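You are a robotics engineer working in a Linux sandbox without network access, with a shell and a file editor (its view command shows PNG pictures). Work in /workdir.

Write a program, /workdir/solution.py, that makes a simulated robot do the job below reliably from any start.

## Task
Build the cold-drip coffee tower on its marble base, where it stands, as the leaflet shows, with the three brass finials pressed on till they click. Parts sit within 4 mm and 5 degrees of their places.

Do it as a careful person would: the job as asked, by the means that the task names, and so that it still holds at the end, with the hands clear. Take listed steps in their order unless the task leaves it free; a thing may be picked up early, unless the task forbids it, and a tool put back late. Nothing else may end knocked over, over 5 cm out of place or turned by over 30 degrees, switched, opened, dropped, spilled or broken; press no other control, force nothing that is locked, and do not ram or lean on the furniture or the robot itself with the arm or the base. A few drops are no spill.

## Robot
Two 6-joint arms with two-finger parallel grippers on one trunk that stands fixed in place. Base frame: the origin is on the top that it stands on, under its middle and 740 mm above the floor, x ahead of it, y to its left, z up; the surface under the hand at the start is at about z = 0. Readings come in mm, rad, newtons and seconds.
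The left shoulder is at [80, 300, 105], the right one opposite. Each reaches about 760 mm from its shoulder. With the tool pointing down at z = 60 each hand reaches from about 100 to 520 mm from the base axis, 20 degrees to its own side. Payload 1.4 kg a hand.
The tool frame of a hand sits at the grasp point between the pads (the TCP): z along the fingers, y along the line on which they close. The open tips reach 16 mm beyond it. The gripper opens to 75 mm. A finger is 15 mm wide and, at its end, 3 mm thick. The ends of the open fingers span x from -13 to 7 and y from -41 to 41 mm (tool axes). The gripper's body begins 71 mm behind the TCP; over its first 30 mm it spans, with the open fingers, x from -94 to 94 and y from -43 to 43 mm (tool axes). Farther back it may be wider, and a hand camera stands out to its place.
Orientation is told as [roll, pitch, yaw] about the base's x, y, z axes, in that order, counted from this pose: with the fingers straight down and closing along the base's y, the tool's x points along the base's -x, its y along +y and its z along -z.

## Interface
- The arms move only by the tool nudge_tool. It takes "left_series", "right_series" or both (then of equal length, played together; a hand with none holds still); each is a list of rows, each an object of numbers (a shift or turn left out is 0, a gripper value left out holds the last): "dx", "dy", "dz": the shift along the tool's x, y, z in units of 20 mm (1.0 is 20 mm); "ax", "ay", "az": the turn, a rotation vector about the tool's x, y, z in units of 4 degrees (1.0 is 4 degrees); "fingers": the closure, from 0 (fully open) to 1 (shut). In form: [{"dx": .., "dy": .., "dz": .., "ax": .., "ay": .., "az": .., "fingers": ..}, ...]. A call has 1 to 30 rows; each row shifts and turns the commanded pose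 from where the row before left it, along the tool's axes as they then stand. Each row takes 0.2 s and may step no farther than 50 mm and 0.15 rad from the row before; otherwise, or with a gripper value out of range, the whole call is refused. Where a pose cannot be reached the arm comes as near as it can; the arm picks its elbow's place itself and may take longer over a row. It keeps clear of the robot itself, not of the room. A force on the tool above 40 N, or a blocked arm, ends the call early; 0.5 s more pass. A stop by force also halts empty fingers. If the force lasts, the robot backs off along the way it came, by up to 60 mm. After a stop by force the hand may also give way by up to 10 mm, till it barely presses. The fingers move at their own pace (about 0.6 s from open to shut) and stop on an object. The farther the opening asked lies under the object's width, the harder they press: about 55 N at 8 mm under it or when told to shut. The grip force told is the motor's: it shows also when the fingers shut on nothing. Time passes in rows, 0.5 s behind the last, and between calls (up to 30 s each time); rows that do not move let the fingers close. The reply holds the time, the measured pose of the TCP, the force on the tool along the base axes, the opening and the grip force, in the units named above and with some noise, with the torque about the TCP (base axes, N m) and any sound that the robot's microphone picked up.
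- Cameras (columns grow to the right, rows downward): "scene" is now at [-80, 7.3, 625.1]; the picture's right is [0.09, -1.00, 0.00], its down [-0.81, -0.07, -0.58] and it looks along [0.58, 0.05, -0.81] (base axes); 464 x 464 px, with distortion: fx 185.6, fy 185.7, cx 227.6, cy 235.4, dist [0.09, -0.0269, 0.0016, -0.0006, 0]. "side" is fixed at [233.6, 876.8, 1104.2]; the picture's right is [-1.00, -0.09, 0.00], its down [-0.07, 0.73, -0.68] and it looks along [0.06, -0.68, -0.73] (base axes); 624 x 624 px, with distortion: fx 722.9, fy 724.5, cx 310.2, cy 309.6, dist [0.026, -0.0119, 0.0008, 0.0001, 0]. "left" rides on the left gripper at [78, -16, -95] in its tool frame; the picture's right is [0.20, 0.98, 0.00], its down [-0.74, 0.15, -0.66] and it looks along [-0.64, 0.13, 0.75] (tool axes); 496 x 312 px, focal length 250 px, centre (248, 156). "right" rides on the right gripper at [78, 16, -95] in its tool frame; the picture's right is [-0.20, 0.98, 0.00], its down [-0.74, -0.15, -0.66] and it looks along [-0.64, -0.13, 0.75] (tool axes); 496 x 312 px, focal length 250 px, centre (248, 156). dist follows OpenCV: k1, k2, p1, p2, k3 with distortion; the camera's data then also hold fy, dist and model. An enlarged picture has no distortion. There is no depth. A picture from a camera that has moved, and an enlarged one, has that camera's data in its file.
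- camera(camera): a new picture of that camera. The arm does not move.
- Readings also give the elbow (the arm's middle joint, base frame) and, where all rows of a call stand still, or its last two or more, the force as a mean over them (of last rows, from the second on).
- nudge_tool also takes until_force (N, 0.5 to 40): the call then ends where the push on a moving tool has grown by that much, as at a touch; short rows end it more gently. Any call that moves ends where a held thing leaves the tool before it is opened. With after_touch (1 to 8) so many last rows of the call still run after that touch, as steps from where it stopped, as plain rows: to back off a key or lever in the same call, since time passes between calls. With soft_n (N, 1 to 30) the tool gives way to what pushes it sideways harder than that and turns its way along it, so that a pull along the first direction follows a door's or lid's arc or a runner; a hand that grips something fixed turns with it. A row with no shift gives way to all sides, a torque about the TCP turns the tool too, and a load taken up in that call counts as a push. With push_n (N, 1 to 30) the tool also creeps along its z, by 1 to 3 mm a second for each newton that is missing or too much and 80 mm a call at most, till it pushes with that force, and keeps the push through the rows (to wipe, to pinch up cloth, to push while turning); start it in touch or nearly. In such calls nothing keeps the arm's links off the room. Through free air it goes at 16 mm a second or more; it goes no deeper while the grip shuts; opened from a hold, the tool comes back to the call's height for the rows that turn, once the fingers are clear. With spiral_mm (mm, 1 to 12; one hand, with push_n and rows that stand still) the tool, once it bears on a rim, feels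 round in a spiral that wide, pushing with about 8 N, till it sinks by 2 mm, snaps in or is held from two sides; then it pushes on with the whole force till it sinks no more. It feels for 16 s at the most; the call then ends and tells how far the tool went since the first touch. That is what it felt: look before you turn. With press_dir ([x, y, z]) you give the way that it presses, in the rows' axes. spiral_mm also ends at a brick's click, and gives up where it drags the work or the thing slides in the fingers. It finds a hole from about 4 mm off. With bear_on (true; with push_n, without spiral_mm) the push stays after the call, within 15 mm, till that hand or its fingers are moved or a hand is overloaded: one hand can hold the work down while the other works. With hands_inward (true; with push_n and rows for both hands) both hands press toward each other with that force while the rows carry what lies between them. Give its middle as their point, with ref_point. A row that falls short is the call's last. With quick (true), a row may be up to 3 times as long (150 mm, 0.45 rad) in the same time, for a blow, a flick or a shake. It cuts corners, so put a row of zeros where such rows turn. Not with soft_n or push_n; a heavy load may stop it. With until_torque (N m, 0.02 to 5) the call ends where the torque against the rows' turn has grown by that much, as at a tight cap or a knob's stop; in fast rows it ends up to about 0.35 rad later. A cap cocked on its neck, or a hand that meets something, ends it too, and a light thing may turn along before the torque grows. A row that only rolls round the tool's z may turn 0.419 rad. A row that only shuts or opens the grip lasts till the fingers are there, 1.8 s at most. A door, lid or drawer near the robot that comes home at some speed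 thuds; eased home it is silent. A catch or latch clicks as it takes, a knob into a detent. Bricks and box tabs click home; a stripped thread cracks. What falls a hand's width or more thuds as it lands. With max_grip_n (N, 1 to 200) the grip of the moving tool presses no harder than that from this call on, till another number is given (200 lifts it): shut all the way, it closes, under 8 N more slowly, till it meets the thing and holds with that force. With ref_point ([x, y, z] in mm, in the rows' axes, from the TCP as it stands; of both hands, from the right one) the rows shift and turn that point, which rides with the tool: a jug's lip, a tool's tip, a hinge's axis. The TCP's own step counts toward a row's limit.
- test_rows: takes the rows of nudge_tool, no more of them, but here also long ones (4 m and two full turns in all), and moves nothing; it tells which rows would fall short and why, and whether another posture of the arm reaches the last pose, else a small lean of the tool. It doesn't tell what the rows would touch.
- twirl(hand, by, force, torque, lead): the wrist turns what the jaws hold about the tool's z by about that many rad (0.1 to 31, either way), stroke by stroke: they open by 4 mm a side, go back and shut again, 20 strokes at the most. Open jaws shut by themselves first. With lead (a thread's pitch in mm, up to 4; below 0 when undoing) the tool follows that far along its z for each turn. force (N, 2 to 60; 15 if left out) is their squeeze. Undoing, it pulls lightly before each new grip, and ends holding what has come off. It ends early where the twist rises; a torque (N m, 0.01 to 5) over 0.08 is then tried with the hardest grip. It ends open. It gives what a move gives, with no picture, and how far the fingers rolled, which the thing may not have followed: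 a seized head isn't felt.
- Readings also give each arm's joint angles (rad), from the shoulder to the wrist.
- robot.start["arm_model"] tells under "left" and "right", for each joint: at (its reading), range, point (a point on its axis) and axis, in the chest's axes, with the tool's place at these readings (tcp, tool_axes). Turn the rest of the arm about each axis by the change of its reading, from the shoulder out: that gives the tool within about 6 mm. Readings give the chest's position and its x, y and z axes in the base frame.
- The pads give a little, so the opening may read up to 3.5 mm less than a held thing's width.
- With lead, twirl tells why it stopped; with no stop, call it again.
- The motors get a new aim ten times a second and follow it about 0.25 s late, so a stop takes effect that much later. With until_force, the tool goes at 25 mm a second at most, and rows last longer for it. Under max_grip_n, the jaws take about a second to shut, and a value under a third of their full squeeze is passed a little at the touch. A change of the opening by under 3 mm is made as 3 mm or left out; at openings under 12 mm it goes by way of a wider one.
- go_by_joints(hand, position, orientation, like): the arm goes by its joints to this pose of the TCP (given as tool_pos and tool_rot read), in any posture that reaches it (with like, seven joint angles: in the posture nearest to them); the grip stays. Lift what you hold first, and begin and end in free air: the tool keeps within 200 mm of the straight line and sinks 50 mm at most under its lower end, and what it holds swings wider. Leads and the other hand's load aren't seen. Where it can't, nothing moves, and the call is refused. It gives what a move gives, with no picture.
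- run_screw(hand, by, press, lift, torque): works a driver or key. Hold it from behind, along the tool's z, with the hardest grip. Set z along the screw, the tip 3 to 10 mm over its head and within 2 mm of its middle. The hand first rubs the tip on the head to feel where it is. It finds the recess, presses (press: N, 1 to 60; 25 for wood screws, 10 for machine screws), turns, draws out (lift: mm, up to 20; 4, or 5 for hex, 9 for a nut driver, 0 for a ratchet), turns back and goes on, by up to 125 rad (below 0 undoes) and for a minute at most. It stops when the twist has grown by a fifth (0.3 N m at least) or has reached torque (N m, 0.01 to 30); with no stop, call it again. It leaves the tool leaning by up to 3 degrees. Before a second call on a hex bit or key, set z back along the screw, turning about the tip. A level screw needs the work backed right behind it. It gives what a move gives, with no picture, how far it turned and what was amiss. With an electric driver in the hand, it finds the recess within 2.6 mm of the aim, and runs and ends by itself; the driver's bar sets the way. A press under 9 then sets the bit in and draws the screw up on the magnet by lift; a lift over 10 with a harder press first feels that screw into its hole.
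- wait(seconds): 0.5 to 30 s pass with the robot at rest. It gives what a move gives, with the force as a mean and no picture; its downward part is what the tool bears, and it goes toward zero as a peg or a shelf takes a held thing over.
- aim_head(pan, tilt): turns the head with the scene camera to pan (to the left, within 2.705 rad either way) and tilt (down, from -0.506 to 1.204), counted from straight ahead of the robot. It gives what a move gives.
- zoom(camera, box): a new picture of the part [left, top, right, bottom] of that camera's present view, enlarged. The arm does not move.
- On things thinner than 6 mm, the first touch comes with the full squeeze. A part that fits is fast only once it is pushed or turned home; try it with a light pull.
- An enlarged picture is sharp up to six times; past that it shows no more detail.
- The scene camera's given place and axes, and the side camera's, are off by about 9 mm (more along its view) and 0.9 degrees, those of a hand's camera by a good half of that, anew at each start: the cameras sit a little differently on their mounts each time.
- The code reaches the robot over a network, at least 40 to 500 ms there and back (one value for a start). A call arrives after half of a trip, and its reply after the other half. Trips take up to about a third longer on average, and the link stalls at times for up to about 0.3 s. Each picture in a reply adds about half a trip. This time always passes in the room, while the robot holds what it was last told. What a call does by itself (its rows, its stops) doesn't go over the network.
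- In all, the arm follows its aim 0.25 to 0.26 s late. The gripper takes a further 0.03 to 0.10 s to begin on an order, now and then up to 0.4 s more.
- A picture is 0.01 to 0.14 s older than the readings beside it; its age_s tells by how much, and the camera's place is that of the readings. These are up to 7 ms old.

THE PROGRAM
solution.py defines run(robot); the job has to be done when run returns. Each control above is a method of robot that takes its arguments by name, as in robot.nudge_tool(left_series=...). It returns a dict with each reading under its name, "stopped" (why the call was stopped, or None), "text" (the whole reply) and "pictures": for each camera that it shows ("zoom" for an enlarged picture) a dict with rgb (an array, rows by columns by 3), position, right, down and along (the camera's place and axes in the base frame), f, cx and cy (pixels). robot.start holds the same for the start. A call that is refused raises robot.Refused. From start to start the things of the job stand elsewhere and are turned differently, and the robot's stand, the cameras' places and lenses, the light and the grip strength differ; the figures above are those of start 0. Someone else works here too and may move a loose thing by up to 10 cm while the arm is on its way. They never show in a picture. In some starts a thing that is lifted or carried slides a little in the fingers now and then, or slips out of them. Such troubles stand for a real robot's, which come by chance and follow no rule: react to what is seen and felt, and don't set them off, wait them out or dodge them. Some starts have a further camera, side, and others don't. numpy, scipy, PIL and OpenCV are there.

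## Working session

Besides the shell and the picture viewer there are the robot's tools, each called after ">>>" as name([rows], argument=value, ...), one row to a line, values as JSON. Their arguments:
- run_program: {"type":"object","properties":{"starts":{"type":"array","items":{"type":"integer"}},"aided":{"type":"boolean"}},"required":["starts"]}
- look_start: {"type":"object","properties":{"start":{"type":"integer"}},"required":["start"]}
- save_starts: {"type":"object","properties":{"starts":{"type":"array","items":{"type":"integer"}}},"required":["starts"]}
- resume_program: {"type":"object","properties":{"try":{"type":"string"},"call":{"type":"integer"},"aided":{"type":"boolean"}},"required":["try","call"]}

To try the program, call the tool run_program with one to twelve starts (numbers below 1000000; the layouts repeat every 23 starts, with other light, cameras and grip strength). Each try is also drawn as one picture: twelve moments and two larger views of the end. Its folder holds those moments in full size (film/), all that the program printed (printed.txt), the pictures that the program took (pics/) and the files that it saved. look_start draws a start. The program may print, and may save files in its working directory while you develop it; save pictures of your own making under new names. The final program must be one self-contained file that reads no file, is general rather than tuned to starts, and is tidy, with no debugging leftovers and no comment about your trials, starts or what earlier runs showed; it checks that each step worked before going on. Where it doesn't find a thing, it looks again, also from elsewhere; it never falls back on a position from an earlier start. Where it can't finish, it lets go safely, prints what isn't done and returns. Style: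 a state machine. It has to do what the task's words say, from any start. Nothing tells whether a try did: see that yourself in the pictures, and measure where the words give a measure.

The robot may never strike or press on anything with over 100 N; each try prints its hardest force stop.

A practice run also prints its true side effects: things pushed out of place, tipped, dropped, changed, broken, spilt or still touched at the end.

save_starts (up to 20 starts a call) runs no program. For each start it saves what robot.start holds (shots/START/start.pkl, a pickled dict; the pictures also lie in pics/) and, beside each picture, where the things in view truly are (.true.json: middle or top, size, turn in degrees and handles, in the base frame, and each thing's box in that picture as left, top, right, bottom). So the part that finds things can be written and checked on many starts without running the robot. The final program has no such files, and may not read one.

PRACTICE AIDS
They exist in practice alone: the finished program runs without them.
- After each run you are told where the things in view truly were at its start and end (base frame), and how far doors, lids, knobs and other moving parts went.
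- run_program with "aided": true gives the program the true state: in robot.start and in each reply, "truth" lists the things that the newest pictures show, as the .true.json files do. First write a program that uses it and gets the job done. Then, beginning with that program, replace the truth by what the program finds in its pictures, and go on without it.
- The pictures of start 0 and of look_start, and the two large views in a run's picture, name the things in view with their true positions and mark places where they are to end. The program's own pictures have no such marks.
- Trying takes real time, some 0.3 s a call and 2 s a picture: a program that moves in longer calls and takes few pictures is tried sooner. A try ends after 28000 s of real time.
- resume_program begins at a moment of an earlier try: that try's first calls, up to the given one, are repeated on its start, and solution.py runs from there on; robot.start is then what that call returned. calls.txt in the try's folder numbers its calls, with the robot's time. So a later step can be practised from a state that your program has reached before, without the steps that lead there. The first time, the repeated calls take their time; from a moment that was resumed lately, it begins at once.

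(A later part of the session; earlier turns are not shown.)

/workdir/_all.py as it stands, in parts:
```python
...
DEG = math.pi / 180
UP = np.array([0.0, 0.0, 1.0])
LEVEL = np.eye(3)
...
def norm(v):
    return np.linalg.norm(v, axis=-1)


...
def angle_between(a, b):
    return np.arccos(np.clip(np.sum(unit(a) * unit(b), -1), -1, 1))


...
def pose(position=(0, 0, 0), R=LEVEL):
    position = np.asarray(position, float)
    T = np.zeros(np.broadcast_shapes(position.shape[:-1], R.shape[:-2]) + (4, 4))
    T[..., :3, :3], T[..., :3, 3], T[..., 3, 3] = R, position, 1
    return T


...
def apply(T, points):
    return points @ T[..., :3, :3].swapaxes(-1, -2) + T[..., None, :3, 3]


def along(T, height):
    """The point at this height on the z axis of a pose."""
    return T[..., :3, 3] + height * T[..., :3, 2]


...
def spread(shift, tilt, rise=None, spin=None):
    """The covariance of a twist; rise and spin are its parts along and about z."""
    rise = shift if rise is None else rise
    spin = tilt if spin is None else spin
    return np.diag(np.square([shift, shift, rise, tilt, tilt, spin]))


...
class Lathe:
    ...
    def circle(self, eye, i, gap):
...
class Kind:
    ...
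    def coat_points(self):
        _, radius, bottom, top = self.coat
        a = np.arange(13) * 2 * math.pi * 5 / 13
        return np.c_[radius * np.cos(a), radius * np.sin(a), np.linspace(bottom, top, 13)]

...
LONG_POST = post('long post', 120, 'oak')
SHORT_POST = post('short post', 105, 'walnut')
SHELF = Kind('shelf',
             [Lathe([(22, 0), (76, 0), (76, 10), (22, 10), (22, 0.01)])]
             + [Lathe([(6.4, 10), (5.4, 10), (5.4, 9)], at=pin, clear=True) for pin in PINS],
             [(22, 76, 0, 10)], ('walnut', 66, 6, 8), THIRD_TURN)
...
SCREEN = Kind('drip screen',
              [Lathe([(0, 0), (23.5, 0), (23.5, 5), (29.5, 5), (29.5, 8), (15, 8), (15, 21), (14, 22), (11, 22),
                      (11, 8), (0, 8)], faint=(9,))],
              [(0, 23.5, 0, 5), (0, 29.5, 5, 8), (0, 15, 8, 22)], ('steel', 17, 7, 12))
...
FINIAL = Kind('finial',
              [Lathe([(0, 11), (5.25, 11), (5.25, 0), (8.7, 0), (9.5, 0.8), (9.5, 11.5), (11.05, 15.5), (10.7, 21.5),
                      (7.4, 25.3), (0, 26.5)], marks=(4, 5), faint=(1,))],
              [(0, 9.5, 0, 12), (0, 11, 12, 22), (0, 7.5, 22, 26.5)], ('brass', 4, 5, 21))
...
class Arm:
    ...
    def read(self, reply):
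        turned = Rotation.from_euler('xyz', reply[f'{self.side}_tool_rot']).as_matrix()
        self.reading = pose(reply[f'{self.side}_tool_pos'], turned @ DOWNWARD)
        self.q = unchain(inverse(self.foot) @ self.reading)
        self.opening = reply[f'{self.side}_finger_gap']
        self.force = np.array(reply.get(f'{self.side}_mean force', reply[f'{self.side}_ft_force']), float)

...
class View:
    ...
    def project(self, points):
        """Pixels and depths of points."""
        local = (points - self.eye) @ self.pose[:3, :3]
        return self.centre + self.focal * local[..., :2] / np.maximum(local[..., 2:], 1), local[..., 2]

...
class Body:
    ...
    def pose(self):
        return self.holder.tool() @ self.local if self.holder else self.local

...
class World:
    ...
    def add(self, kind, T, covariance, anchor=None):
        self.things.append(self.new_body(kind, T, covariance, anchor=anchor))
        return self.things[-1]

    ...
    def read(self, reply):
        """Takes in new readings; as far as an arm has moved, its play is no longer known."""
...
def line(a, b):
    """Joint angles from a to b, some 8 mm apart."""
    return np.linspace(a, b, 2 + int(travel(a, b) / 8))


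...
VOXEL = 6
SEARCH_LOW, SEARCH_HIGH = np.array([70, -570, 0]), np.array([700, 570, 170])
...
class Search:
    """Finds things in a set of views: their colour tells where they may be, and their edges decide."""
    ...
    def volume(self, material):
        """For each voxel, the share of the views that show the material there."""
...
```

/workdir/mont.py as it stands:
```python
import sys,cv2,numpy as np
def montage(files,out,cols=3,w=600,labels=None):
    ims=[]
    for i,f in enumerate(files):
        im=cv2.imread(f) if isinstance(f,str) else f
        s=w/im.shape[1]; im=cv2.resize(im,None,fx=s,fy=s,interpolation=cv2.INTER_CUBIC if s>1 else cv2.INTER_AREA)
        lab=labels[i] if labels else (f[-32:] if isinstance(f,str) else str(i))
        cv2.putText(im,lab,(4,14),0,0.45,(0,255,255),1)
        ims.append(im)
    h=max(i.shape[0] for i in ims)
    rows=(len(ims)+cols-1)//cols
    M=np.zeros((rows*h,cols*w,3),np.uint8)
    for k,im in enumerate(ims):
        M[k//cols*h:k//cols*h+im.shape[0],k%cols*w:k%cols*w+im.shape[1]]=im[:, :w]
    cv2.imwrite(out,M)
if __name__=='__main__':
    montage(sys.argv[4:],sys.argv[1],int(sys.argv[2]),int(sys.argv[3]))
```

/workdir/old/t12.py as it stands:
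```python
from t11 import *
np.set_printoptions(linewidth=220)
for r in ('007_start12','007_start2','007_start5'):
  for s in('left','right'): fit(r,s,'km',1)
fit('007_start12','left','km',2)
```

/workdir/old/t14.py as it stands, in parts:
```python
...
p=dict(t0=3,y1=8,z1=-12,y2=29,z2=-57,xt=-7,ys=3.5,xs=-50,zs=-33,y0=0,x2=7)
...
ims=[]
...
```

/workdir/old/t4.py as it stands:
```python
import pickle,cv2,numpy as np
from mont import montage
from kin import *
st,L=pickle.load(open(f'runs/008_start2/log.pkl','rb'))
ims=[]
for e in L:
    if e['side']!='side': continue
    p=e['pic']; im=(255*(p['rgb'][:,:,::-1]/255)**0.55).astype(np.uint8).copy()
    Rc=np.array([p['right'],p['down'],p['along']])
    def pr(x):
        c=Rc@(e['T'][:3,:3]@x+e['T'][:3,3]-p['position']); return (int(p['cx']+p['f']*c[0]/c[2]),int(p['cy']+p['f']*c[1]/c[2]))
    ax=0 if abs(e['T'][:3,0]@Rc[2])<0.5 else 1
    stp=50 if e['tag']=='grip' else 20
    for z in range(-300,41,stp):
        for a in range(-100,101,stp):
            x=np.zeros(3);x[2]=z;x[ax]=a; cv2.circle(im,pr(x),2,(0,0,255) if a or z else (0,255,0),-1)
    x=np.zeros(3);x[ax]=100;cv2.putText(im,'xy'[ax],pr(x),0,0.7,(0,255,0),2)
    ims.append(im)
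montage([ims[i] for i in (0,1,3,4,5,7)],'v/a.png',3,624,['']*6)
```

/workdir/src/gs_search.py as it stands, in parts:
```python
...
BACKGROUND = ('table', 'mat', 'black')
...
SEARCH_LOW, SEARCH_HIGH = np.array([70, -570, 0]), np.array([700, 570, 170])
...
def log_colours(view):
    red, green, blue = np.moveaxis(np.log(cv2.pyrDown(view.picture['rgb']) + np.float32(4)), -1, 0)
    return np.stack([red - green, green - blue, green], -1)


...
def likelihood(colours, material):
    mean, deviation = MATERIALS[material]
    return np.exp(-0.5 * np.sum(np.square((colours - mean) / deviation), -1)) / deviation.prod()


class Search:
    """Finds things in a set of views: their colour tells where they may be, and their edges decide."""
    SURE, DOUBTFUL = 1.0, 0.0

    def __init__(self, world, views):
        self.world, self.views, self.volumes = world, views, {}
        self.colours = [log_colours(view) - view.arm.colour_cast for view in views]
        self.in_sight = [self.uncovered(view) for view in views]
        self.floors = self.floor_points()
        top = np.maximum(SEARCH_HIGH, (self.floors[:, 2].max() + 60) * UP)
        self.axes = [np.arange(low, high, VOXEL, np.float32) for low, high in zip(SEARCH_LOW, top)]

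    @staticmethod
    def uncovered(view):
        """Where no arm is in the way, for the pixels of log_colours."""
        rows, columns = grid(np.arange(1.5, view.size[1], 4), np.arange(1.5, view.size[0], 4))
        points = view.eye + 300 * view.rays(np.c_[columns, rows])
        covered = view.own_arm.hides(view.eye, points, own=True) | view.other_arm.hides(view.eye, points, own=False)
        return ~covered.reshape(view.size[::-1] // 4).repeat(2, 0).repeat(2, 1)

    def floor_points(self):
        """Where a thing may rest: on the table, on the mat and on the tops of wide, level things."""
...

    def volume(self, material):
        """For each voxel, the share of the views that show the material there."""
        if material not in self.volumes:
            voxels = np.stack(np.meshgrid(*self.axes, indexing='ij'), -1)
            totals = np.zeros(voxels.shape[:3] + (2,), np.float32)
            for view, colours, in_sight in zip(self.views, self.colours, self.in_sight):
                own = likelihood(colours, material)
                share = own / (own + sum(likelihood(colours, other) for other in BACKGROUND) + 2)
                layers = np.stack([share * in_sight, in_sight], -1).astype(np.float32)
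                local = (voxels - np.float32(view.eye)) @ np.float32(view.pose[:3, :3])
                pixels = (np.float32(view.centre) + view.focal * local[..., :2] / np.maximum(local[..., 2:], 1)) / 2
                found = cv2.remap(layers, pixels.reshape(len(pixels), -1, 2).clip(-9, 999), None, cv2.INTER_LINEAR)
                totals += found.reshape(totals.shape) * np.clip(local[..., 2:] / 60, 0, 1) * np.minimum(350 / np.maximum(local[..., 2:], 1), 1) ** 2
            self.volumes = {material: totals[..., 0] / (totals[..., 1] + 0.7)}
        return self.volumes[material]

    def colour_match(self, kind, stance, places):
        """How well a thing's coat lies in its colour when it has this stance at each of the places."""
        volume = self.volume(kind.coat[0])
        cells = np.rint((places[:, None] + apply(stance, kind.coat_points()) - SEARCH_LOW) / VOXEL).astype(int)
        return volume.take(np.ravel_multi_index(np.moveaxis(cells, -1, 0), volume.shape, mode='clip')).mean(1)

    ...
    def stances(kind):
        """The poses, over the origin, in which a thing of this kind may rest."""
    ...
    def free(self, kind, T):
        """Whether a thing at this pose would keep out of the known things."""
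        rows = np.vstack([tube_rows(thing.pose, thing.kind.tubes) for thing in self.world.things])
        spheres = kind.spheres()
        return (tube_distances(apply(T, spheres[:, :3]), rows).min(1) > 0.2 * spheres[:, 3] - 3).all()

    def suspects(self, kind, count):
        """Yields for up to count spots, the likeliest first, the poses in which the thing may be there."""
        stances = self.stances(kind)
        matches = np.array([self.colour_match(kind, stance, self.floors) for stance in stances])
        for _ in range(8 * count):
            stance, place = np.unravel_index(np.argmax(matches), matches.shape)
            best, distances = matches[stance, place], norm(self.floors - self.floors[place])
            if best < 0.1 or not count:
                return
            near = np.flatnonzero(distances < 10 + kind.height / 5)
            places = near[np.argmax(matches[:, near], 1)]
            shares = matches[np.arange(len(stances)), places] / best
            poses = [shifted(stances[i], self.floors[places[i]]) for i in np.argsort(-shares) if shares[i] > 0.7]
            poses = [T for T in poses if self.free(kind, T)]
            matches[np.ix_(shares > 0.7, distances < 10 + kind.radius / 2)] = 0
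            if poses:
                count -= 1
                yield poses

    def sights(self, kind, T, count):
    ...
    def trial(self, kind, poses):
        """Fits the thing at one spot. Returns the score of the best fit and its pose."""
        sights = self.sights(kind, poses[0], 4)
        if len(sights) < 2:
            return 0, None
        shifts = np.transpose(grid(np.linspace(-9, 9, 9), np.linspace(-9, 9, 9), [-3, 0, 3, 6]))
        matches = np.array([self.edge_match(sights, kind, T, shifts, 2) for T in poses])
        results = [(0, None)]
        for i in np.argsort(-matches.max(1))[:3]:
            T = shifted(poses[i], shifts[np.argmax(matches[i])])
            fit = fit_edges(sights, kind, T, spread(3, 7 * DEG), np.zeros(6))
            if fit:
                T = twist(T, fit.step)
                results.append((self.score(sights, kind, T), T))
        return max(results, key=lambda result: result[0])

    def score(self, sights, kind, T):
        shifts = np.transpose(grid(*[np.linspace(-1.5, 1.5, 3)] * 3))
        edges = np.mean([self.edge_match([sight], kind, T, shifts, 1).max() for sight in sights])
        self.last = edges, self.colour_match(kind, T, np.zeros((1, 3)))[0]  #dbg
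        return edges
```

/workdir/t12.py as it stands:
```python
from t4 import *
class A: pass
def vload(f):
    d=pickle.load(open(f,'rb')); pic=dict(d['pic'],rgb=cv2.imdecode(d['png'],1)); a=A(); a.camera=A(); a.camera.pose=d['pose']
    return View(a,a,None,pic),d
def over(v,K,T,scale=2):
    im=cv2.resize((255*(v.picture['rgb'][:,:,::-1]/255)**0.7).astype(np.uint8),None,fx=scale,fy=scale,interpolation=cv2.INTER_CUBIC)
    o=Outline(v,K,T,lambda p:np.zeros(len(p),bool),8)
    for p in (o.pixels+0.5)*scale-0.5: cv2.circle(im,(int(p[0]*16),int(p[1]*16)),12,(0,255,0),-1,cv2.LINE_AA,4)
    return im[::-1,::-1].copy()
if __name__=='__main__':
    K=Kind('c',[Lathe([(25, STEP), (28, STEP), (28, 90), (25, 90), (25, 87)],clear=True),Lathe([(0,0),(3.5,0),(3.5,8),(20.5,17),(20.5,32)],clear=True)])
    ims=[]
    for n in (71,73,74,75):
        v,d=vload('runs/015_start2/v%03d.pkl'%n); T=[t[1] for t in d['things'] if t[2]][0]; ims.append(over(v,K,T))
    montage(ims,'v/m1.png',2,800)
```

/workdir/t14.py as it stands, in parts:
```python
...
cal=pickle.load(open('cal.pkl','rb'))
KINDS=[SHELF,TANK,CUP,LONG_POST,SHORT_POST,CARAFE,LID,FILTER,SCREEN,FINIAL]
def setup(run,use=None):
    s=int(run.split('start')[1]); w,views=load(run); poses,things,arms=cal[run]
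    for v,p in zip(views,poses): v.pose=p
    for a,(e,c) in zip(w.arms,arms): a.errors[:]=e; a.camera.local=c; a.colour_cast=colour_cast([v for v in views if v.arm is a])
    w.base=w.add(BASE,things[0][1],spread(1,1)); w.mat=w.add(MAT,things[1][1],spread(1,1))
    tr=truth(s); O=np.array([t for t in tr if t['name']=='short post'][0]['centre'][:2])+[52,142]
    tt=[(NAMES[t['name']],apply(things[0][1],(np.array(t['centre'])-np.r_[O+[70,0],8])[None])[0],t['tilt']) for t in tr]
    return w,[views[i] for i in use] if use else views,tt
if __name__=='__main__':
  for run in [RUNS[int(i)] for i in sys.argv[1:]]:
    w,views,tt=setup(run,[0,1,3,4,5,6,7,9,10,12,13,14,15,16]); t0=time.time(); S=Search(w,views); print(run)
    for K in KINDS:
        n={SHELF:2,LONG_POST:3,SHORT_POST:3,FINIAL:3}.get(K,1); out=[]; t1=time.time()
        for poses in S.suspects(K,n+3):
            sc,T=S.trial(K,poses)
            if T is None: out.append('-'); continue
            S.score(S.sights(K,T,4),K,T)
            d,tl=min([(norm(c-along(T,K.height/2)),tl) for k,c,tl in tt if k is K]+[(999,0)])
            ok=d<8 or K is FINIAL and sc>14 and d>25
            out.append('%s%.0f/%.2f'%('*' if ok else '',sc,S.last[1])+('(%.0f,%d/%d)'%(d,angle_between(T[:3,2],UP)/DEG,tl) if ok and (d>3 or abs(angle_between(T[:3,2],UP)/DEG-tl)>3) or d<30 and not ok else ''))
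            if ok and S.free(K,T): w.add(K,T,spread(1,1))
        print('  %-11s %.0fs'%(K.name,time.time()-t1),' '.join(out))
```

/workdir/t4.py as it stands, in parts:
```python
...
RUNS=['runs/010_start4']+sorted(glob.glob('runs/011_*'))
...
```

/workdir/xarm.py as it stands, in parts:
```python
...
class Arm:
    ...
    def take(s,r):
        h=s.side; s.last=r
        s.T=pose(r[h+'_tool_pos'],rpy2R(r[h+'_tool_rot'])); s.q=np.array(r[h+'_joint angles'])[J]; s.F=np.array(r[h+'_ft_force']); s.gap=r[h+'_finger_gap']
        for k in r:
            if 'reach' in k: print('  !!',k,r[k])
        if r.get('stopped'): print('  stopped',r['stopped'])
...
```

```bash
cd /workdir && cat > t15.py <<'E'
from t14 import *
w,views,tt=setup(RUNS[int(sys.argv[1])],[0,1,3,4,5,6,7,9,10,12,13,14,15,16]); S=Search(w,views); ims=[]; labs=[]
for m,z in (('walnut',18),('walnut',28),('cork',87),('white',10),('steel',18),('brass',12),('oak',70)):
    V=S.volume(m)[:,:,round(z/VOXEL)]; im=cv2.cvtColor(cv2.resize(np.uint8(V*255),None,fx=4,fy=4,interpolation=0),cv2.COLOR_GRAY2BGR)
    for k,c,_ in tt:
        if k.coat[0]==m: p=((c-SEARCH_LOW)/VOXEL*4+2).astype(int); cv2.circle(im,(p[1],p[0]),2,(0,0,255),-1)
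    ims.append(im[::-1,::-1].copy()); labs.append('%s %d'%(m,z))
ims.append(np.uint8(np.dstack([S.in_sight[0]*200]*3))[::-1,::-1].copy()); labs.append('')
montage(ims,'v/m1.png',3,520,labs)
E
python t15.py 10
```

```text
(no output)
```

View /workdir/v/m1.png

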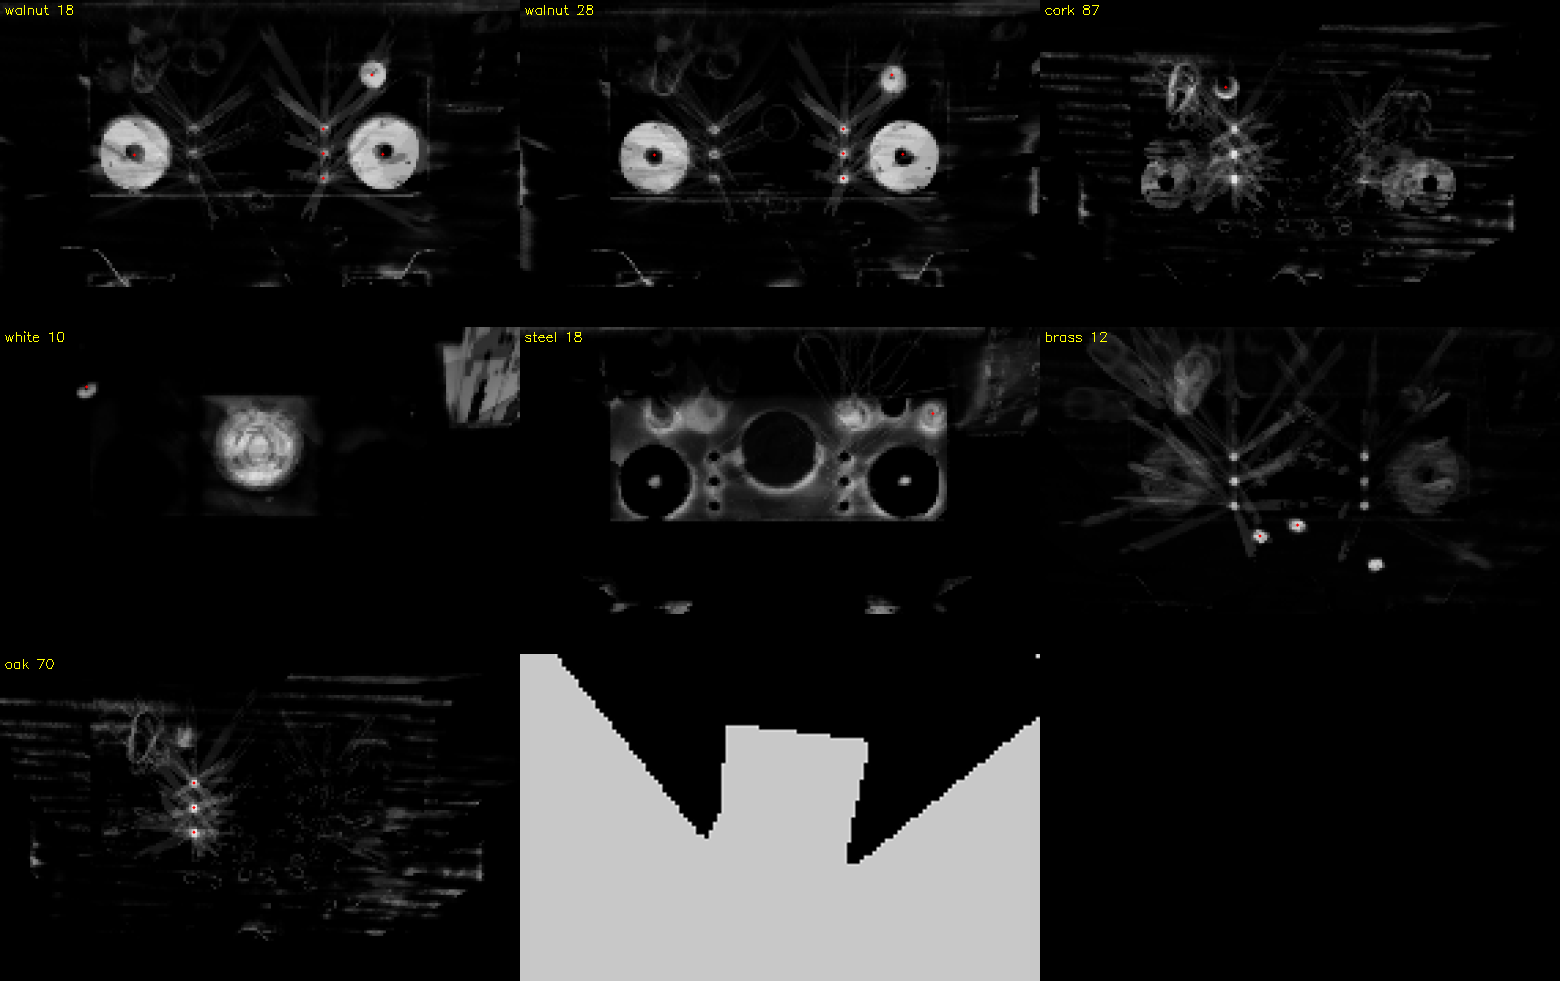

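```bash
cd /workdir && python - <<'E'
p='src/gs_search.py'; s=open(p).read()
a=s.index("    def volume("); b=s.index("    def colour_match")
s=s[:a]+'''    def volume(self, material):
        """For each voxel, how much more the views show the material there than round about it."""
        if material not in self.volumes:
            voxels = np.stack(np.meshgrid(*self.axes, indexing='ij'), -1)
            totals = np.zeros(voxels.shape[:3] + (2,), np.float32)
            for view, colours, in_sight in zip(self.views, self.colours, self.in_sight):
                own = likelihood(colours, material)
                share = own / (own + sum(likelihood(colours, other) for other in BACKGROUND) + 2)
                local = (voxels - np.float32(view.eye)) @ np.float32(view.pose[:3, :3])
                depth = np.maximum(local[..., 2:], 1)
                pixels = (np.float32(view.centre) + view.focal * local[..., :2] / depth).clip(-9, 999) / 2
                found = cv2.remap(np.float32(np.dstack([share * in_sight, in_sight])), pixels.reshape(len(pixels), -1, 2),
                                  None, cv2.INTER_LINEAR)
                totals += found.reshape(totals.shape) * np.minimum(np.minimum(depth / 80, 350 / depth), 1) ** 2
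            shares = totals[..., 0] / (totals[..., 1] + 0.7)
            self.volumes = {material: shares - 0.8 * cv2.blur(shares, (17, 17))}
        return self.volumes[material]

'''+s[b:]
s=s.replace("""        for _ in range(8 * count):
            stance, place = np.unravel_index(np.argmax(matches), matches.shape)
""","""        favour = np.where(stances[:, 2, 2, None] > 0.999, 1.4, 1)
        for _ in range(8 * count):
            stance, place = np.unravel_index(np.argmax(matches * favour), matches.shape)
""")
open(p,'w').write(s)
E
(python t14.py 0 1 2 3 4 5 6 > v/a.txt &  python t14.py 7 8 9 10 11 12 > v/b.txt; wait); cat v/a.txt v/b.txt | cut -c1-150
```

```text
runs/010_start4
  shelf       6s *26/0.39 *17/0.20 4/0.09 2/0.07 2/0.06
  water tank  4s *23/0.55 5/0.15 3/0.10 2/0.28
  brew cup    5s *23/0.49(4,2/0) 6/0.21 3/0.28 3/0.22
  long post   5s *24/0.57 *20/0.63 8/0.29(18,13/13) *30/0.57 12/0.30(26,17/13) 3/0.37
  short post  6s *28/0.70 *26/0.61 *28/0.63 17/0.45 *12/0.54(3,176/0) 6/0.31
  carafe      4s 4/0.17 2/0.17 5/0.25 4/0.16
  lid         4s *24/0.54 4/0.30 4/0.35 18/0.45(16,166/0)
  filter disc 6s 5/0.50 8/0.40 7/0.44 6/0.26
  drip screen 4s *17/0.37 8/0.30 6/0.26 10/0.32(13,3/0)
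  finial      12s *16/0.67 *15/0.70(219,85/84) *11/0.57(3,29/84) 8/0.66 10/0.45 *10/0.57(3,24/84)
runs/011_start0
  shelf       6s *27/0.41 *24/0.33 1/0.10 5/-0.00 4/0.06
  water tank  4s *27/0.56 3/0.11 3/0.11 5/0.33
  brew cup    4s *23/0.48 4/0.29 3/0.05 6/0.37
  long post   5s *25/0.62 *27/0.67 *27/0.66 *18/0.66(7,179/0) *25/0.62 *27/0.66
  short post  7s *25/0.63 *29/0.59 *26/0.56 *29/0.59 6/-0.02 4/0.26
  carafe      4s 4/0.30 3/0.17 5/0.29 *25/0.25
  lid         4s *22/0.51(4,1/0) 4/0.37 3/0.28 3/0.34
  filter disc 5s *24/0.51 5/0.39 5/0.12 4/0.34
  drip screen 3s *18/0.38 12/0.28 - -
  finial      11s *16/0.67(278,82/84) *15/0.65 *16/0.68 *9/0.68(1,9/84) *11/0.63(3,94/84) 10/0.70
runs/011_start1
  shelf       7s *20/0.39 *23/0.36 4/0.12 4/0.08 3/0.07
  water tank  4s *24/0.51 6/0.46(12,14/0) 4/0.42(21,10/0) 3/0.28
  brew cup    5s *26/0.53 1/0.23 5/0.44(17,16/0) 4/0.18
  long post   6s *31/0.72 *25/0.67 *26/0.64 *23/0.64 10/0.25(20,179/0) *23/0.67
  short post  7s *28/0.70 *27/0.63 *26/0.56 *20/0.56 4/0.32 16/0.15
  carafe      5s 5/0.17 4/0.17 5/0.18 *24/0.21
  lid         4s *19/0.41(4,0/0) 3/0.39 5/0.32 4/0.34
  filter disc 6s 6/0.43 6/0.40 5/0.09 6/0.44
  drip screen 4s 10/0.38 *14/0.32(6,9/0) 11/0.33 14/0.27
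  finial      9s *16/0.71(79,82/84) *16/0.64 *13/0.65 *7/0.54(6,94/84) *9/0.66(2,12/84) -
runs/011_start13
  shelf       6s *27/0.40 *22/0.30 3/0.07 4/-0.03 4/0.10
  water tank  4s *26/0.56 3/0.08 2/0.11 3/-0.00
  brew cup    5s *24/0.50 2/0.32 3/0.15 6/0.24
  long post   6s *24/0.70 *23/0.66 *26/0.62 *25/0.70 *23/0.66 *25/0.61
  short post  7s *23/0.65 *25/0.59 *28/0.60 4/0.20 4/0.20 3/0.26
  carafe      4s 5/0.23 1/0.02 3/0.20 *23/0.25
  lid         4s *21/0.51(4,1/0) 4/0.42 4/0.28 3/0.28
  filter disc 5s *23/0.53 7/0.41 6/0.39 6/0.39
  drip screen 4s 14/0.40 *16/0.33(3,2/0) 14/0.37 14/0.35
  finial      12s 14/0.73 *15/0.65(2,79/84) *16/0.64(1,79/84) *9/0.58(5,9/84) *6/0.62(6,91/84) 9/0.72
runs/011_start15
  shelf       5s *28/0.41 *22/0.30 3/0.05 3/0.06 4/0.07
  water tank  4s *25/0.56 3/0.29 3/0.12 4/0.24
  brew cup    5s *22/0.49 5/0.19 3/0.31 3/0.07
  long post   6s *29/0.68 *29/0.63 *28/0.60 *18/0.68(7,179/0) *26/0.63 *29/0.68
  short post  6s *28/0.68 *30/0.49 *27/0.56 6/0.14 5/0.38 2/0.40
  carafe      5s *24/0.32 4/0.28 4/0.12 3/0.19
  lid         5s *22/0.43 5/0.38 2/0.29 3/0.33
  filter disc 5s *24/0.49 6/0.36 5/0.37 8/0.41
  drip screen 4s 8/0.43 *17/0.41 13/0.29 13/0.25
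  finial      11s *14/0.70 *14/0.70(165,80/180) *18/0.49 9/0.64 *11/0.67(4,74/84) -
runs/011_start18
  shelf       7s *26/0.37 *20/0.21(3,0/0) 2/0.06 3/0.08 3/0.08
  water tank  4s *21/0.55(4,0/0) 4/0.33 6/0.08 3/0.05
  brew cup    6s *22/0.46(6,1/0) 4/0.39(23,7/0) 5/0.13 4/0.27
  long post   5s *23/0.64(3,0/0) *26/0.56 *20/0.61 9/0.30(19,177/0) 8/0.18(20,12/13) 9/0.17(28,1/13)
  short post  6s *23/0.68 *26/0.63(3,0/0) *25/0.52(3,0/0) *12/0.54(5,0/0) 2/0.39 5/0.09
  carafe      4s 3/0.19 4/0.01 5/0.26 4/0.21
  lid         3s 19/0.48(10,1/0) 3/0.38 4/0.30 4/0.35
  filter disc 5s 5/0.29 5/0.30 5/0.27 5/0.24
  drip screen 3s 8/0.38 8/0.25 *18/0.28 5/0.24
  finial      10s 13/0.65 *15/0.61(1,81/85) *12/0.57(3,89/84) - 9/0.35 6/0.25
runs/011_start20
  shelf       5s *21/0.38 *24/0.30 3/0.11 3/0.07 4/0.07
  water tank  4s *27/0.54 3/0.04 4/0.01 3/0.13
  brew cup    4s *22/0.49 2/0.31 2/0.29 3/0.19
  long post   6s *29/0.68 *30/0.66 *28/0.61 5/0.22 *30/0.66 *24/0.61
  short post  5s *29/0.61 *29/0.61 *30/0.60 3/0.33 - *28/0.60
  carafe      4s 5/0.25 4/0.22 3/0.24 1/0.06
  lid         4s *20/0.52(4,9/12) 4/0.39 5/0.36 4/0.33
  filter disc 5s 5/0.40 5/0.39 6/0.12 6/0.40
  drip screen 3s 7/0.44 *14/0.36(3,2/0) 8/0.33 13/0.26
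  finial      10s *17/0.75(257,85/84) *15/0.70 *16/0.70(2,80/84) *17/0.75(258,84/84) - *11/0.70(4,81/84)
runs/011_start21
  shelf       5s *26/0.38 *14/0.25 4/0.09 3/0.08 2/0.04
  water tank  4s *25/0.55 2/0.05 4/0.20 3/0.00
  brew cup    6s *21/0.47 8/0.41(20,10/0) 6/0.37(28,5/0) 7/0.34
  long post   5s *25/0.61 *28/0.50 *22/0.58 - *28/0.50 16/0.21(23,178/0)
  short post  5s *30/0.69 *28/0.59 *27/0.64 9/0.31 - *28/0.59
  carafe      4s 5/0.24 3/0.24 4/0.20 6/0.27
  lid         5s *24/0.50 4/0.38 4/0.28 6/0.35
  filter disc 7s 5/0.47 5/0.36 4/0.35 5/0.30
  drip screen 4s 8/0.39 11/0.40 *16/0.33 10/0.23
  finial      10s *19/0.71 *15/0.69 *14/0.68(95,83/84) *13/0.73(2,90/84) 5/0.63 *16/0.71
runs/011_start3
  shelf       6s *26/0.37 *26/0.34 5/0.05 3/0.09 3/0.09
  water tank  3s *26/0.54 4/0.09 3/0.07 3/0.07
  brew cup    6s *22/0.48 5/0.44(20,15/0) *18/0.47(3,3/0) *18/0.47(3,3/0)
  long post   6s *30/0.69 *27/0.67 *25/0.60 4/0.25 4/0.27 *22/0.59
  short post  7s *27/0.62 *31/0.58 *30/0.61 *31/0.58 6/0.31 3/0.33
  carafe      5s 7/0.36 3/0.28 *22/0.27 5/0.19
  lid         5s *21/0.48(3,1/0) 4/0.37 7/0.34 5/0.37
  filter disc 6s 6/0.50 6/0.32 5/0.37 5/0.41
  drip screen 4s *16/0.33 15/0.24 6/0.40 10/0.23
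  finial      10s *16/0.66(116,82/84) *17/0.66 *14/0.69 4/0.61(9,13/84) 8/0.68 *8/0.68(3,75/84)
runs/011_start32
  shelf       5s *29/0.37 3/0.03 3/0.01 2/0.09 3/0.12
  water tank  3s *22/0.53 7/0.44(19,14/0) 2/0.25 3/0.09
  brew cup    5s *24/0.46(3,0/0) 3/0.31 4/0.28 5/0.30
  long post   6s *25/0.59 *24/0.65 *24/0.55 8/0.18(27,12/13) *5/0.61(4,13/13) *26/0.59
  short post  7s *25/0.69 *28/0.58 *28/0.51 *21/0.50 5/0.35 *10/0.62(4,11/0)
  carafe      3s 3/0.21 - *21/0.28 2/0.08
  lid         4s *22/0.59(4,1/0) 3/0.33 4/0.32 4/0.43(23,14/0)
  filter disc 7s 6/0.39 5/0.43 6/0.39 5/0.28
  drip screen 4s *21/0.36(5,0/0) 15/0.26 10/0.24 11/0.21
  finial      10s *16/0.68(223,81/84) *14/0.67 *15/0.48 *9/0.43(5,105/84) 6/0.59 -
runs/011_start5
  shelf       6s *22/0.39 *27/0.33 4/0.10 3/0.04 3/0.07
  water tank  4s *25/0.55 3/0.19 3/0.33(29,18/0) 4/0.32
  brew cup    6s *20/0.50 6/0.33 3/0.18 4/0.19
  long post   7s *30/0.69 *28/0.67 *27/0.65 3/0.20 4/0.02 *27/0.67
  short post  5s *29/0.50 *27/0.61 *29/0.61 *26/0.50 - 4/0.32
  carafe      4s 6/0.32 2/0.26 4/0.12 3/0.18
  lid         5s *23/0.51(3,0/0) 5/0.31 3/0.30 2/0.26
  filter disc 5s 5/0.41 5/0.36 5/0.42 7/0.41
  drip screen 4s 8/0.36 *15/0.32(3,8/0) 14/0.28 12/0.29
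  finial      10s *15/0.71(193,82/84) *15/0.62(1,80/84) *12/0.64(2,78/84) 9/0.68 *7/0.63(4,84/84) -
runs/011_start6
  shelf       7s *25/0.39 *27/0.31 2/0.06 4/0.01 3/0.04
  water tank  5s *16/0.48 6/0.48 6/0.48 5/0.28
  brew cup    5s *24/0.51 3/0.21 4/0.26 3/0.31(28,16/0)
  long post   6s *29/0.68 *29/0.65 *28/0.64 *22/0.70 7/0.38(11,15/0) 4/0.13
  short post  7s *28/0.64 *29/0.54 *27/0.61 4/0.38 4/0.37 5/0.44
  carafe      4s 3/0.26 5/0.24 *22/0.23 -
  lid         4s *21/0.51(4,10/13) 5/0.35 3/0.37 4/0.25
  filter disc 6s *24/0.51 6/0.40 5/0.37 7/0.41
  drip screen 4s 16/0.35 8/0.34 8/0.37 9/0.20(10,8/0)
  finial      10s *12/0.69 *16/0.67(127,81/84) *19/0.68(1,173/0) *8/0.64(4,9/84) 12/0.68 -
runs/011_start7
  shelf       6s *26/0.40 *27/0.33 5/0.14 3/0.04 2/0.06
  water tank  4s *25/0.54 8/0.45(16,13/0) 4/0.08 5/0.09
  brew cup    6s *20/0.51 *22/0.49 *21/0.50 *17/0.49
  long post   6s *30/0.69 *29/0.67 *28/0.66 6/0.25 *27/0.63 *27/0.69
  short post  6s *29/0.56 *27/0.63 *29/0.61 4/0.31 18/0.23 5/0.41
  carafe      4s 6/0.14 6/0.36 4/0.19 4/0.28
  lid         4s *23/0.56(4,1/0) 4/0.33 2/0.28 4/0.38
  filter disc 5s *22/0.57 4/0.37 5/0.22 6/0.46
  drip screen 3s 15/0.28 *14/0.29(3,8/0) 8/0.41 13/0.26
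  finial      12s *13/0.66(3,100/84) *15/0.68(78,83/84) *17/0.69 *7/0.64(4,80/84) - 8/0.65
```

```bash
cd /workdir && python - <<'E'
p='src/gs_search.py'; s=open(p).read()
a=s.index("class Search:"); b=s.index("    @staticmethod\n    def uncovered")
s=s[:a]+'''class Search:
    """Finds things in a set of views: their colour tells where they may be, and their edges decide."""

    def __init__(self, world, views):
        self.world, self.views = world, views
        self.colours = [log_colours(view) - view.arm.colour_cast for view in views]
        self.in_sight = [self.uncovered(view) for view in views]
        self.floors = self.floor_points()
        top = np.maximum(SEARCH_HIGH, (self.floors[:, 2].max() + 60) * UP)
        self.shape = tuple(((top - SEARCH_LOW) // VOXEL).astype(int))

'''+s[b:]
a=s.index("    def volume("); b=s.index("    @staticmethod\n    def stances")
s=s[:a]+'''    def unexplained(self, view):
        """A weight for the pixels of log_colours that is low on the known things."""
        weight = np.ones(view.size[::-1] // 2, np.float32)
        a = np.arange(16) * math.pi / 8
        for thing in self.world.things:
            for _, outer, bottom, top, x, y in thing.kind.tubes:
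                rims = np.vstack([np.c_[x + (outer + 3) * np.cos(a), y + (outer + 3) * np.sin(a), 0 * a + z] for z in (bottom, top)])
                pixels, depth = view.project(apply(thing.pose, rims))
                if depth.min() > 30:
                    cv2.fillConvexPoly(weight, cv2.convexHull(np.int32(pixels / 2 + 0.5)), 0.06)
        return weight

    def volume(self, material):
        """For each voxel, how much more the views show the material there than round about it."""
        totals = np.zeros(self.shape + (2,), np.float32)
        for view, colours, in_sight in zip(self.views, self.colours, self.in_sight):
            own, weight = likelihood(colours, material), in_sight * self.unexplained(view)
            layers = np.dstack([weight * own / (own + sum(likelihood(colours, other) for other in BACKGROUND) + 2), weight])
            lens = np.c_[view.focal * LEVEL[:, :2] / 2, np.r_[view.centre / 2, 1]] @ view.pose[:3, :3].T
            (x, y, z), corner = VOXEL * lens.T, lens @ (SEARCH_LOW - view.eye)
            found = [cv2.warpPerspective(layers, np.c_[y, x, corner + level * z], self.shape[1::-1],
                                         flags=cv2.INTER_LINEAR | cv2.WARP_INVERSE_MAP) for level in range(self.shape[2])]
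            depth = sum(np.float32(k * step[2]) for k, step in zip(np.indices(self.shape, sparse=True), (x, y, z)))
            depth = np.maximum(depth + np.float32(corner[2]), 1e-3)
            totals += np.stack(found, 2) * np.minimum(np.minimum(depth / 80, 350 / depth), 1)[..., None] ** 2
        shares = totals[..., 0] / (totals[..., 1] + 0.7)
        return shares - 0.8 * cv2.blur(shares, (17, 17))

    def cells(self, points):
        """The flat index into a volume for each of these offsets from its corner."""
        return np.rint(points / VOXEL).astype(int) @ [self.shape[1] * self.shape[2], self.shape[2], 1]

'''+s[b:]
s=s.replace("""        stances = self.stances(kind)
        matches = np.array([self.colour_match(kind, stance, self.floors) for stance in stances])
""","""        stances, volume, cells = self.stances(kind), self.volume(kind.coat[0]), self.cells(self.floors - SEARCH_LOW)
        coats = self.cells(apply(stances, kind.coat_points()))
        matches = np.array([volume.take(coat[:, None] + cells, mode='clip').mean(0) for coat in coats])
""")
s=s.replace("""                yield poses
""","""                self.best = best  #dbg
                yield poses
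""")
s=s.replace("""        self.last = edges, self.colour_match(kind, T, np.zeros((1, 3)))[0]  #dbg
""","")
s=s.replace("""                results.append((self.score(sights, kind, T), T))""","""                results.append((self.score(sights, kind, T) * self.free(kind, T), T))""")
open(p,'w').write(s)
p='t14.py'; s=open(p).read()
a=s.index("if __name__")
s=s[:a]+'''if __name__=='__main__':
  for run in [RUNS[int(i)] for i in sys.argv[1:]]:
    w,views,tt=setup(run,[0,1,3,4,5,6,7,9,10,12,13,14,15,16]); t0=time.time(); S=Search(w,views); line=[]
    for K in KINDS:
        n={SHELF:2,LONG_POST:3,SHORT_POST:3,FINIAL:3}.get(K,1); out=[]; t1=time.time(); got=0
        for poses in S.suspects(K,n+5):
            sc,T=S.trial(K,poses)
            if T is None: out.append('-'); continue
            d,tl=min([(norm(c-along(T,K.height/2)),tl) for k,c,tl in tt if k is K]+[(999,0)])
            ok=d<11 or K is FINIAL and sc>12 and d>25
            tilt=angle_between(T[:3,2],UP)/DEG
            out.append('%s%.0f/%.0f'%('*' if ok else '',sc,100*S.best)+('(%.0f,%d/%d)'%(d,tilt,tl) if ok and (5<d<30 or abs(tilt-tl)>5) or d<30 and not ok else ''))
            if ok and S.free(K,T): w.add(K,T,spread(1,1)); got+=1
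            if got==n: break
        line.append(K.name.split()[-1 if K is SCREEN else 0][:4]+':'+' '.join(out)+('' if got==n else ' !!'))
    print(run[5:],'%.0fs'%(time.time()-t0),' | '.join(line))
'''
open(p,'w').write(s)
E
(python t14.py 0 1 2 3 4 5 6 > v/a.txt &  python t14.py 7 8 9 10 11 12 > v/b.txt; wait); cat v/a.txt v/b.txt
```

```text
010_start4 24s shel:*26/47 *17/32 | wate:*24/47 | brew:*23/45 | long:*24/65 *24/62 *20/50 | shor:*28/68 *26/67 *28/64 | cara:*21/29 | lid:*24/64 | filt:- - 8/39 6/35 5/33 13/23(21,0/0) !! | scre:*17/39 | fini:*15/74 *16/71 *11/58(3,29/84)
011_start0 20s shel:*22/50 *27/50 | wate:*27/51 | brew:*23/42 | long:*25/70 *24/67 *27/67 | shor:*25/70 *29/68 *26/63 | cara:*23/30 | lid:*22/58 | filt:*24/51 | scre:*18/42 | fini:*16/71 *15/70 *16/68
011_start1 25s shel:*20/52 *26/45 | wate:*24/49 | brew:*26/50 | long:*31/73 *25/67 *26/61 | shor:*29/72 *26/66 *27/66 | cara:*24/30 | lid:*19/49 | filt:*19/33 | scre:*14/40(6,10/0) | fini:*16/70 *16/68 *13/66
011_start13 26s shel:*27/51 *21/48 | wate:*26/53 | brew:*24/45 | long:*24/71 *23/69 *26/62 | shor:*23/72 *23/68 *28/62 | cara:*23/27 | lid:*21/59 | filt:*23/55 | scre:*16/40 | fini:*15/73 *15/67 *16/67
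011_start15 25s shel:*28/50 *22/46 | wate:*26/53 | brew:*24/47 | long:*29/71 *29/64 *28/61 | shor:*28/69 *27/62 *30/62 | cara:*24/37 | lid:*22/57 | filt:*24/56 | scre:*18/40 | fini:*14/70 *14/68(165,80/180) *19/52
011_start18 24s shel:*26/48 *20/34 | wate:*21/49 | brew:*22/42(6,1/0) | long:*23/64 *26/59 *20/52 | shor:*23/69 *26/67 *25/64 | cara:*23/29 | lid:*19/57(10,1/0) | filt:*13/44(10,0/0) | scre:7/38 *17/36 | fini:*13/67 *15/64 *12/58(3,89/84)
011_start20 24s shel:*21/51 *24/47 | wate:*27/51 | brew:*23/45 | long:*29/70 *30/66 *29/64 | shor:*28/65 *29/64 *30/64 | cara:*23/30 | lid:*20/60 | filt:*22/46 | scre:*14/40 | fini:*17/72 *15/72 *16/71
011_start21 24s shel:*27/45 *19/33 | wate:*25/51 | brew:*21/50 | long:*25/65 *28/58 *22/51 | shor:*30/70 *28/69 *27/67 | cara:*23/28 | lid:*23/63 | filt:*19/42 | scre:*16/38 | fini:*19/71 *15/70 *14/68
011_start3 24s shel:*26/50 *26/49 | wate:*26/50 | brew:*22/48 | long:*30/69 *24/64 *27/63 | shor:*28/66 *25/65 *31/65 | cara:*22/29 | lid:*21/62 | filt:*25/41 | scre:*16/35(2,5/0) | fini:*16/69 *16/68 *14/67
011_start32 25s shel:*29/45 *20/35 | wate:*22/50 | brew:*21/40 | long:*24/65 *24/58 5/42(24,17/13) *24/41 | shor:*25/71 *28/66 *28/61 | cara:*21/34 | lid:*22/65 | filt:*16/33(8,21/22) | scre:*21/32(5,0/0) | fini:*16/68 *14/67 *15/51
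011_start5 27s shel:*22/50 *27/49 | wate:*25/51 | brew:*21/46 | long:*30/70 *28/67 *27/65 | shor:*29/65 *29/63 *26/63 | cara:*20/28 | lid:*23/61 | filt:*16/41 | scre:*15/38(5,5/0) | fini:*15/70 *15/69 *12/68(2,78/84)
011_start6 25s shel:*21/52 *27/49 | wate:*14/50 | brew:*23/46 | long:*29/69 *26/66 *29/65 | shor:*28/64 *29/64 *27/62 | cara:*22/27 | lid:*21/58 | filt:*24/53 | scre:*9/37(11,5/0) | fini:*19/72(1,173/0) *12/71 *16/70
011_start7 25s shel:*27/51 *26/51 | wate:*25/52 | brew:*20/50 | long:*30/70 *29/67 *28/66 | shor:*29/68 *27/67 *29/63 | cara:*24/30 | lid:*22/63 | filt:*22/48 | scre:*15/36 | fini:*13/72(3,100/84) *15/71 *17/69
```

```bash
cd /workdir && cat > t16.py <<'E'
from t14 import *
from t12 import over
ims=[]
for ri,which in ((0,2),(4,1),(12,0),(11,0)):
    w,views,tt=setup(RUNS[ri],[0,1,3,4,5,6,7,9,10,12,13,14,15,16]); S=Search(w,views); K=FINIAL
    for k,T in cal[RUNS[ri]][1][2:]:
        if 'post' in k: w.add(LONG_POST if 'long' in k else SHORT_POST,T,spread(1,1))
    for i,poses in enumerate(S.suspects(K,3)):
        sc,T=S.trial(K,poses)
        if i==which: break
        w.add(K,T,spread(1,1))
    sights=S.sights(K,T,4); print(ri,len(poses),sc,T[:3,3],T[:3,2],[round(norm(v.eye-T[:3,3])) for v,_ in sights])
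    for v,_ in sights:
        im=over(v,K,T,8); p=((v.size-v.project(along(T,13))[0])*8).astype(int); im=cv2.copyMakeBorder(im,150,150,150,150,0); ims.append(im[p[1]:p[1]+300,p[0]:p[0]+300])
    ims+=[ims[-1]*0]*(-len(ims)%4)
montage(ims,'v/m1.png',4,250)
E
python t16.py
```

```text
0 58 11.122814 [208.7  271.34  -1.46] [0.48 0.07 0.87] [371, 455, 612]
4 58 14.140022 [240.74 -10.33  10.59] [-0.28  0.95  0.16] [429, 347, 357, 408]
12 58 13.289948 [240.28  -0.27  12.74] [-0.98 -0.02 -0.18] [305, 294, 442, 451]
11 58 18.611637 [294.63  52.25  33.83] [ 0.09  0.07 -0.99] [307, 350, 351, 405]
```

View /workdir/v/m1.png

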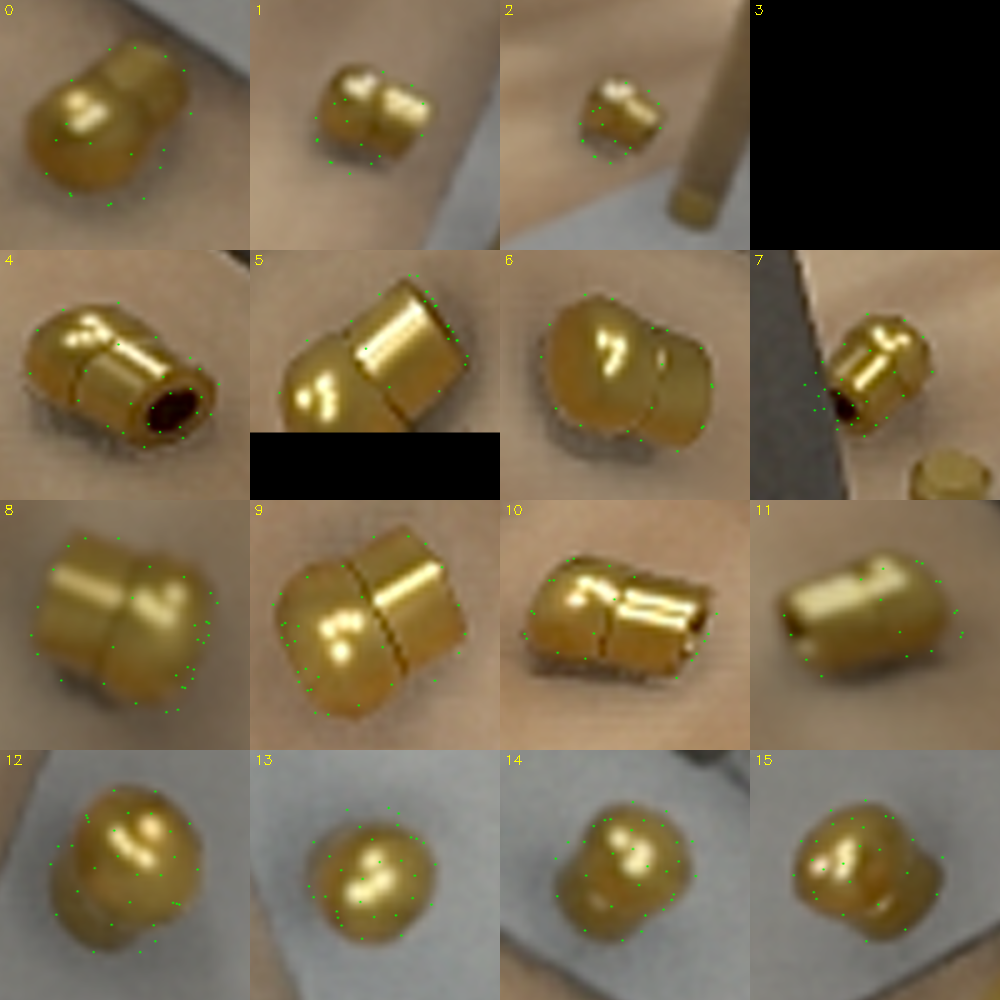

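```bash
cd /workdir && grep -v steer runs/015_start13/log.txt | tail -42 | cut -c1-130; python mont.py v/m1.png 3 530 runs/015_start13/v0{25,26,27,28,30,34}.jpg
```

```text
   v018 l carafe:0.78 marble:0.75
   v019 r marble:0.28 carafe:0.19
   offset [-1.1  0.3  1. ] [-0.  -0.2 -0.1] F [-0.87  0.72  1.26]
[RELEASE] t=122 cpu=15 call=69
[CHECK] t=127 cpu=15 call=72
   v020 l carafe:0.79 marble:0.72
   v021 r marble:0.28 carafe:0.19
   offset [ 0.1 -0.4  0.2] [ 0.4 -0.1  0. ] F [ 0.51 -0.23 -0.19]
[CHOOSE] t=128 cpu=16 call=75
long post 1 left cost 1.1 slant 50 (92, 18.6, 3, 0)
[REACH] t=128 cpu=17 call=75
   v022 l shelf:0.84 long:0.85 long:0.77 long:0.87
[GRASP] t=144 cpu=19 call=80
   v023 l long:0.85
   gap 17.7 for 18.6
   v024 l long:0.85
   in hand [ 0.7  0.1 -0.9] [ 0.  -0.1  0.2] gap 17.7
[CARRY] t=156 cpu=20 call=91
   v025 l long:0.84
   v026 r marble:0.39 long:0.46
   offset [ 0.9 -0.8 25.2] [-0.7 -0.5 -0.1] F [-0.22  0.08 -0.63]
[SEAT] t=170 cpu=21 call=98
   v027 l long:0.80
   v028 r marble:0.38 long:0.52
   offset [-0.7  1.  16.3] [-0.   0.1 -0.1] F [-0.69  0.19 -0.86]
   down to 9.0 reads [ 1.  -0.4 11.5] [-0.1 -0.  -0.1] F [ 0.1 -0.4 -0.3] stalls 0
   down to 6.5 reads [ 2.8 -2.1 11. ] [-0.4 -0.5  0.1] F [-0.3 -0.3  2.3] stalls 1
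   down to 6.0 reads [ 3.5 -1.1 11.3] [-0.3 -0.5 -0.1] F [ 1.4 -0.5  0.7] stalls 2
   v029 l long:0.82
   v030 r marble:0.36 long:0.50
   offset [ 4.  -0.8 11.9] [-0.1 -0.2 -0.1] F [ 0.21 -0.31  0.22]
   down to 6.9 reads [ 0.3 -0.  11.9] [ 0.  -0.1  0. ] F [ 1.6 -0.2 -0.1] stalls 3
   down to 6.9 reads [ 0.2 -0.3 11.8] [ 0.  -0.1 -0.1] F [ 1.7 -0.5  1.7] stalls 4
   v031 l long:0.78
   v032 r marble:0.35 long:0.45
   offset [ 0.5 -0.7 11.3] [-0.1 -0.4 -0.1] F [ 0.93 -0.69  1.66]
   down to 6.3 reads [ 0.2  0.6 11.4] [-0.2 -0.3 -0. ] F [ 0.  -0.9  0.2] stalls 5
   down to 6.4 reads [-2.4  0.8 11. ] [ 0.2  0.2 -0.1] F [-1.6  1.  -0.3] stalls 6
   v033 l long:0.80
   v034 r marble:0.35 long:0.52
   offset [-0.2  4.  11.9] [0.7 0.1 0.2] F [-0.86  0.78 -0.54]
   down to 6.9 reads [-2.3  0.2 11.3] [0.1 0.5 0.3] F [0.7 0.2 0.2] stalls 7
```

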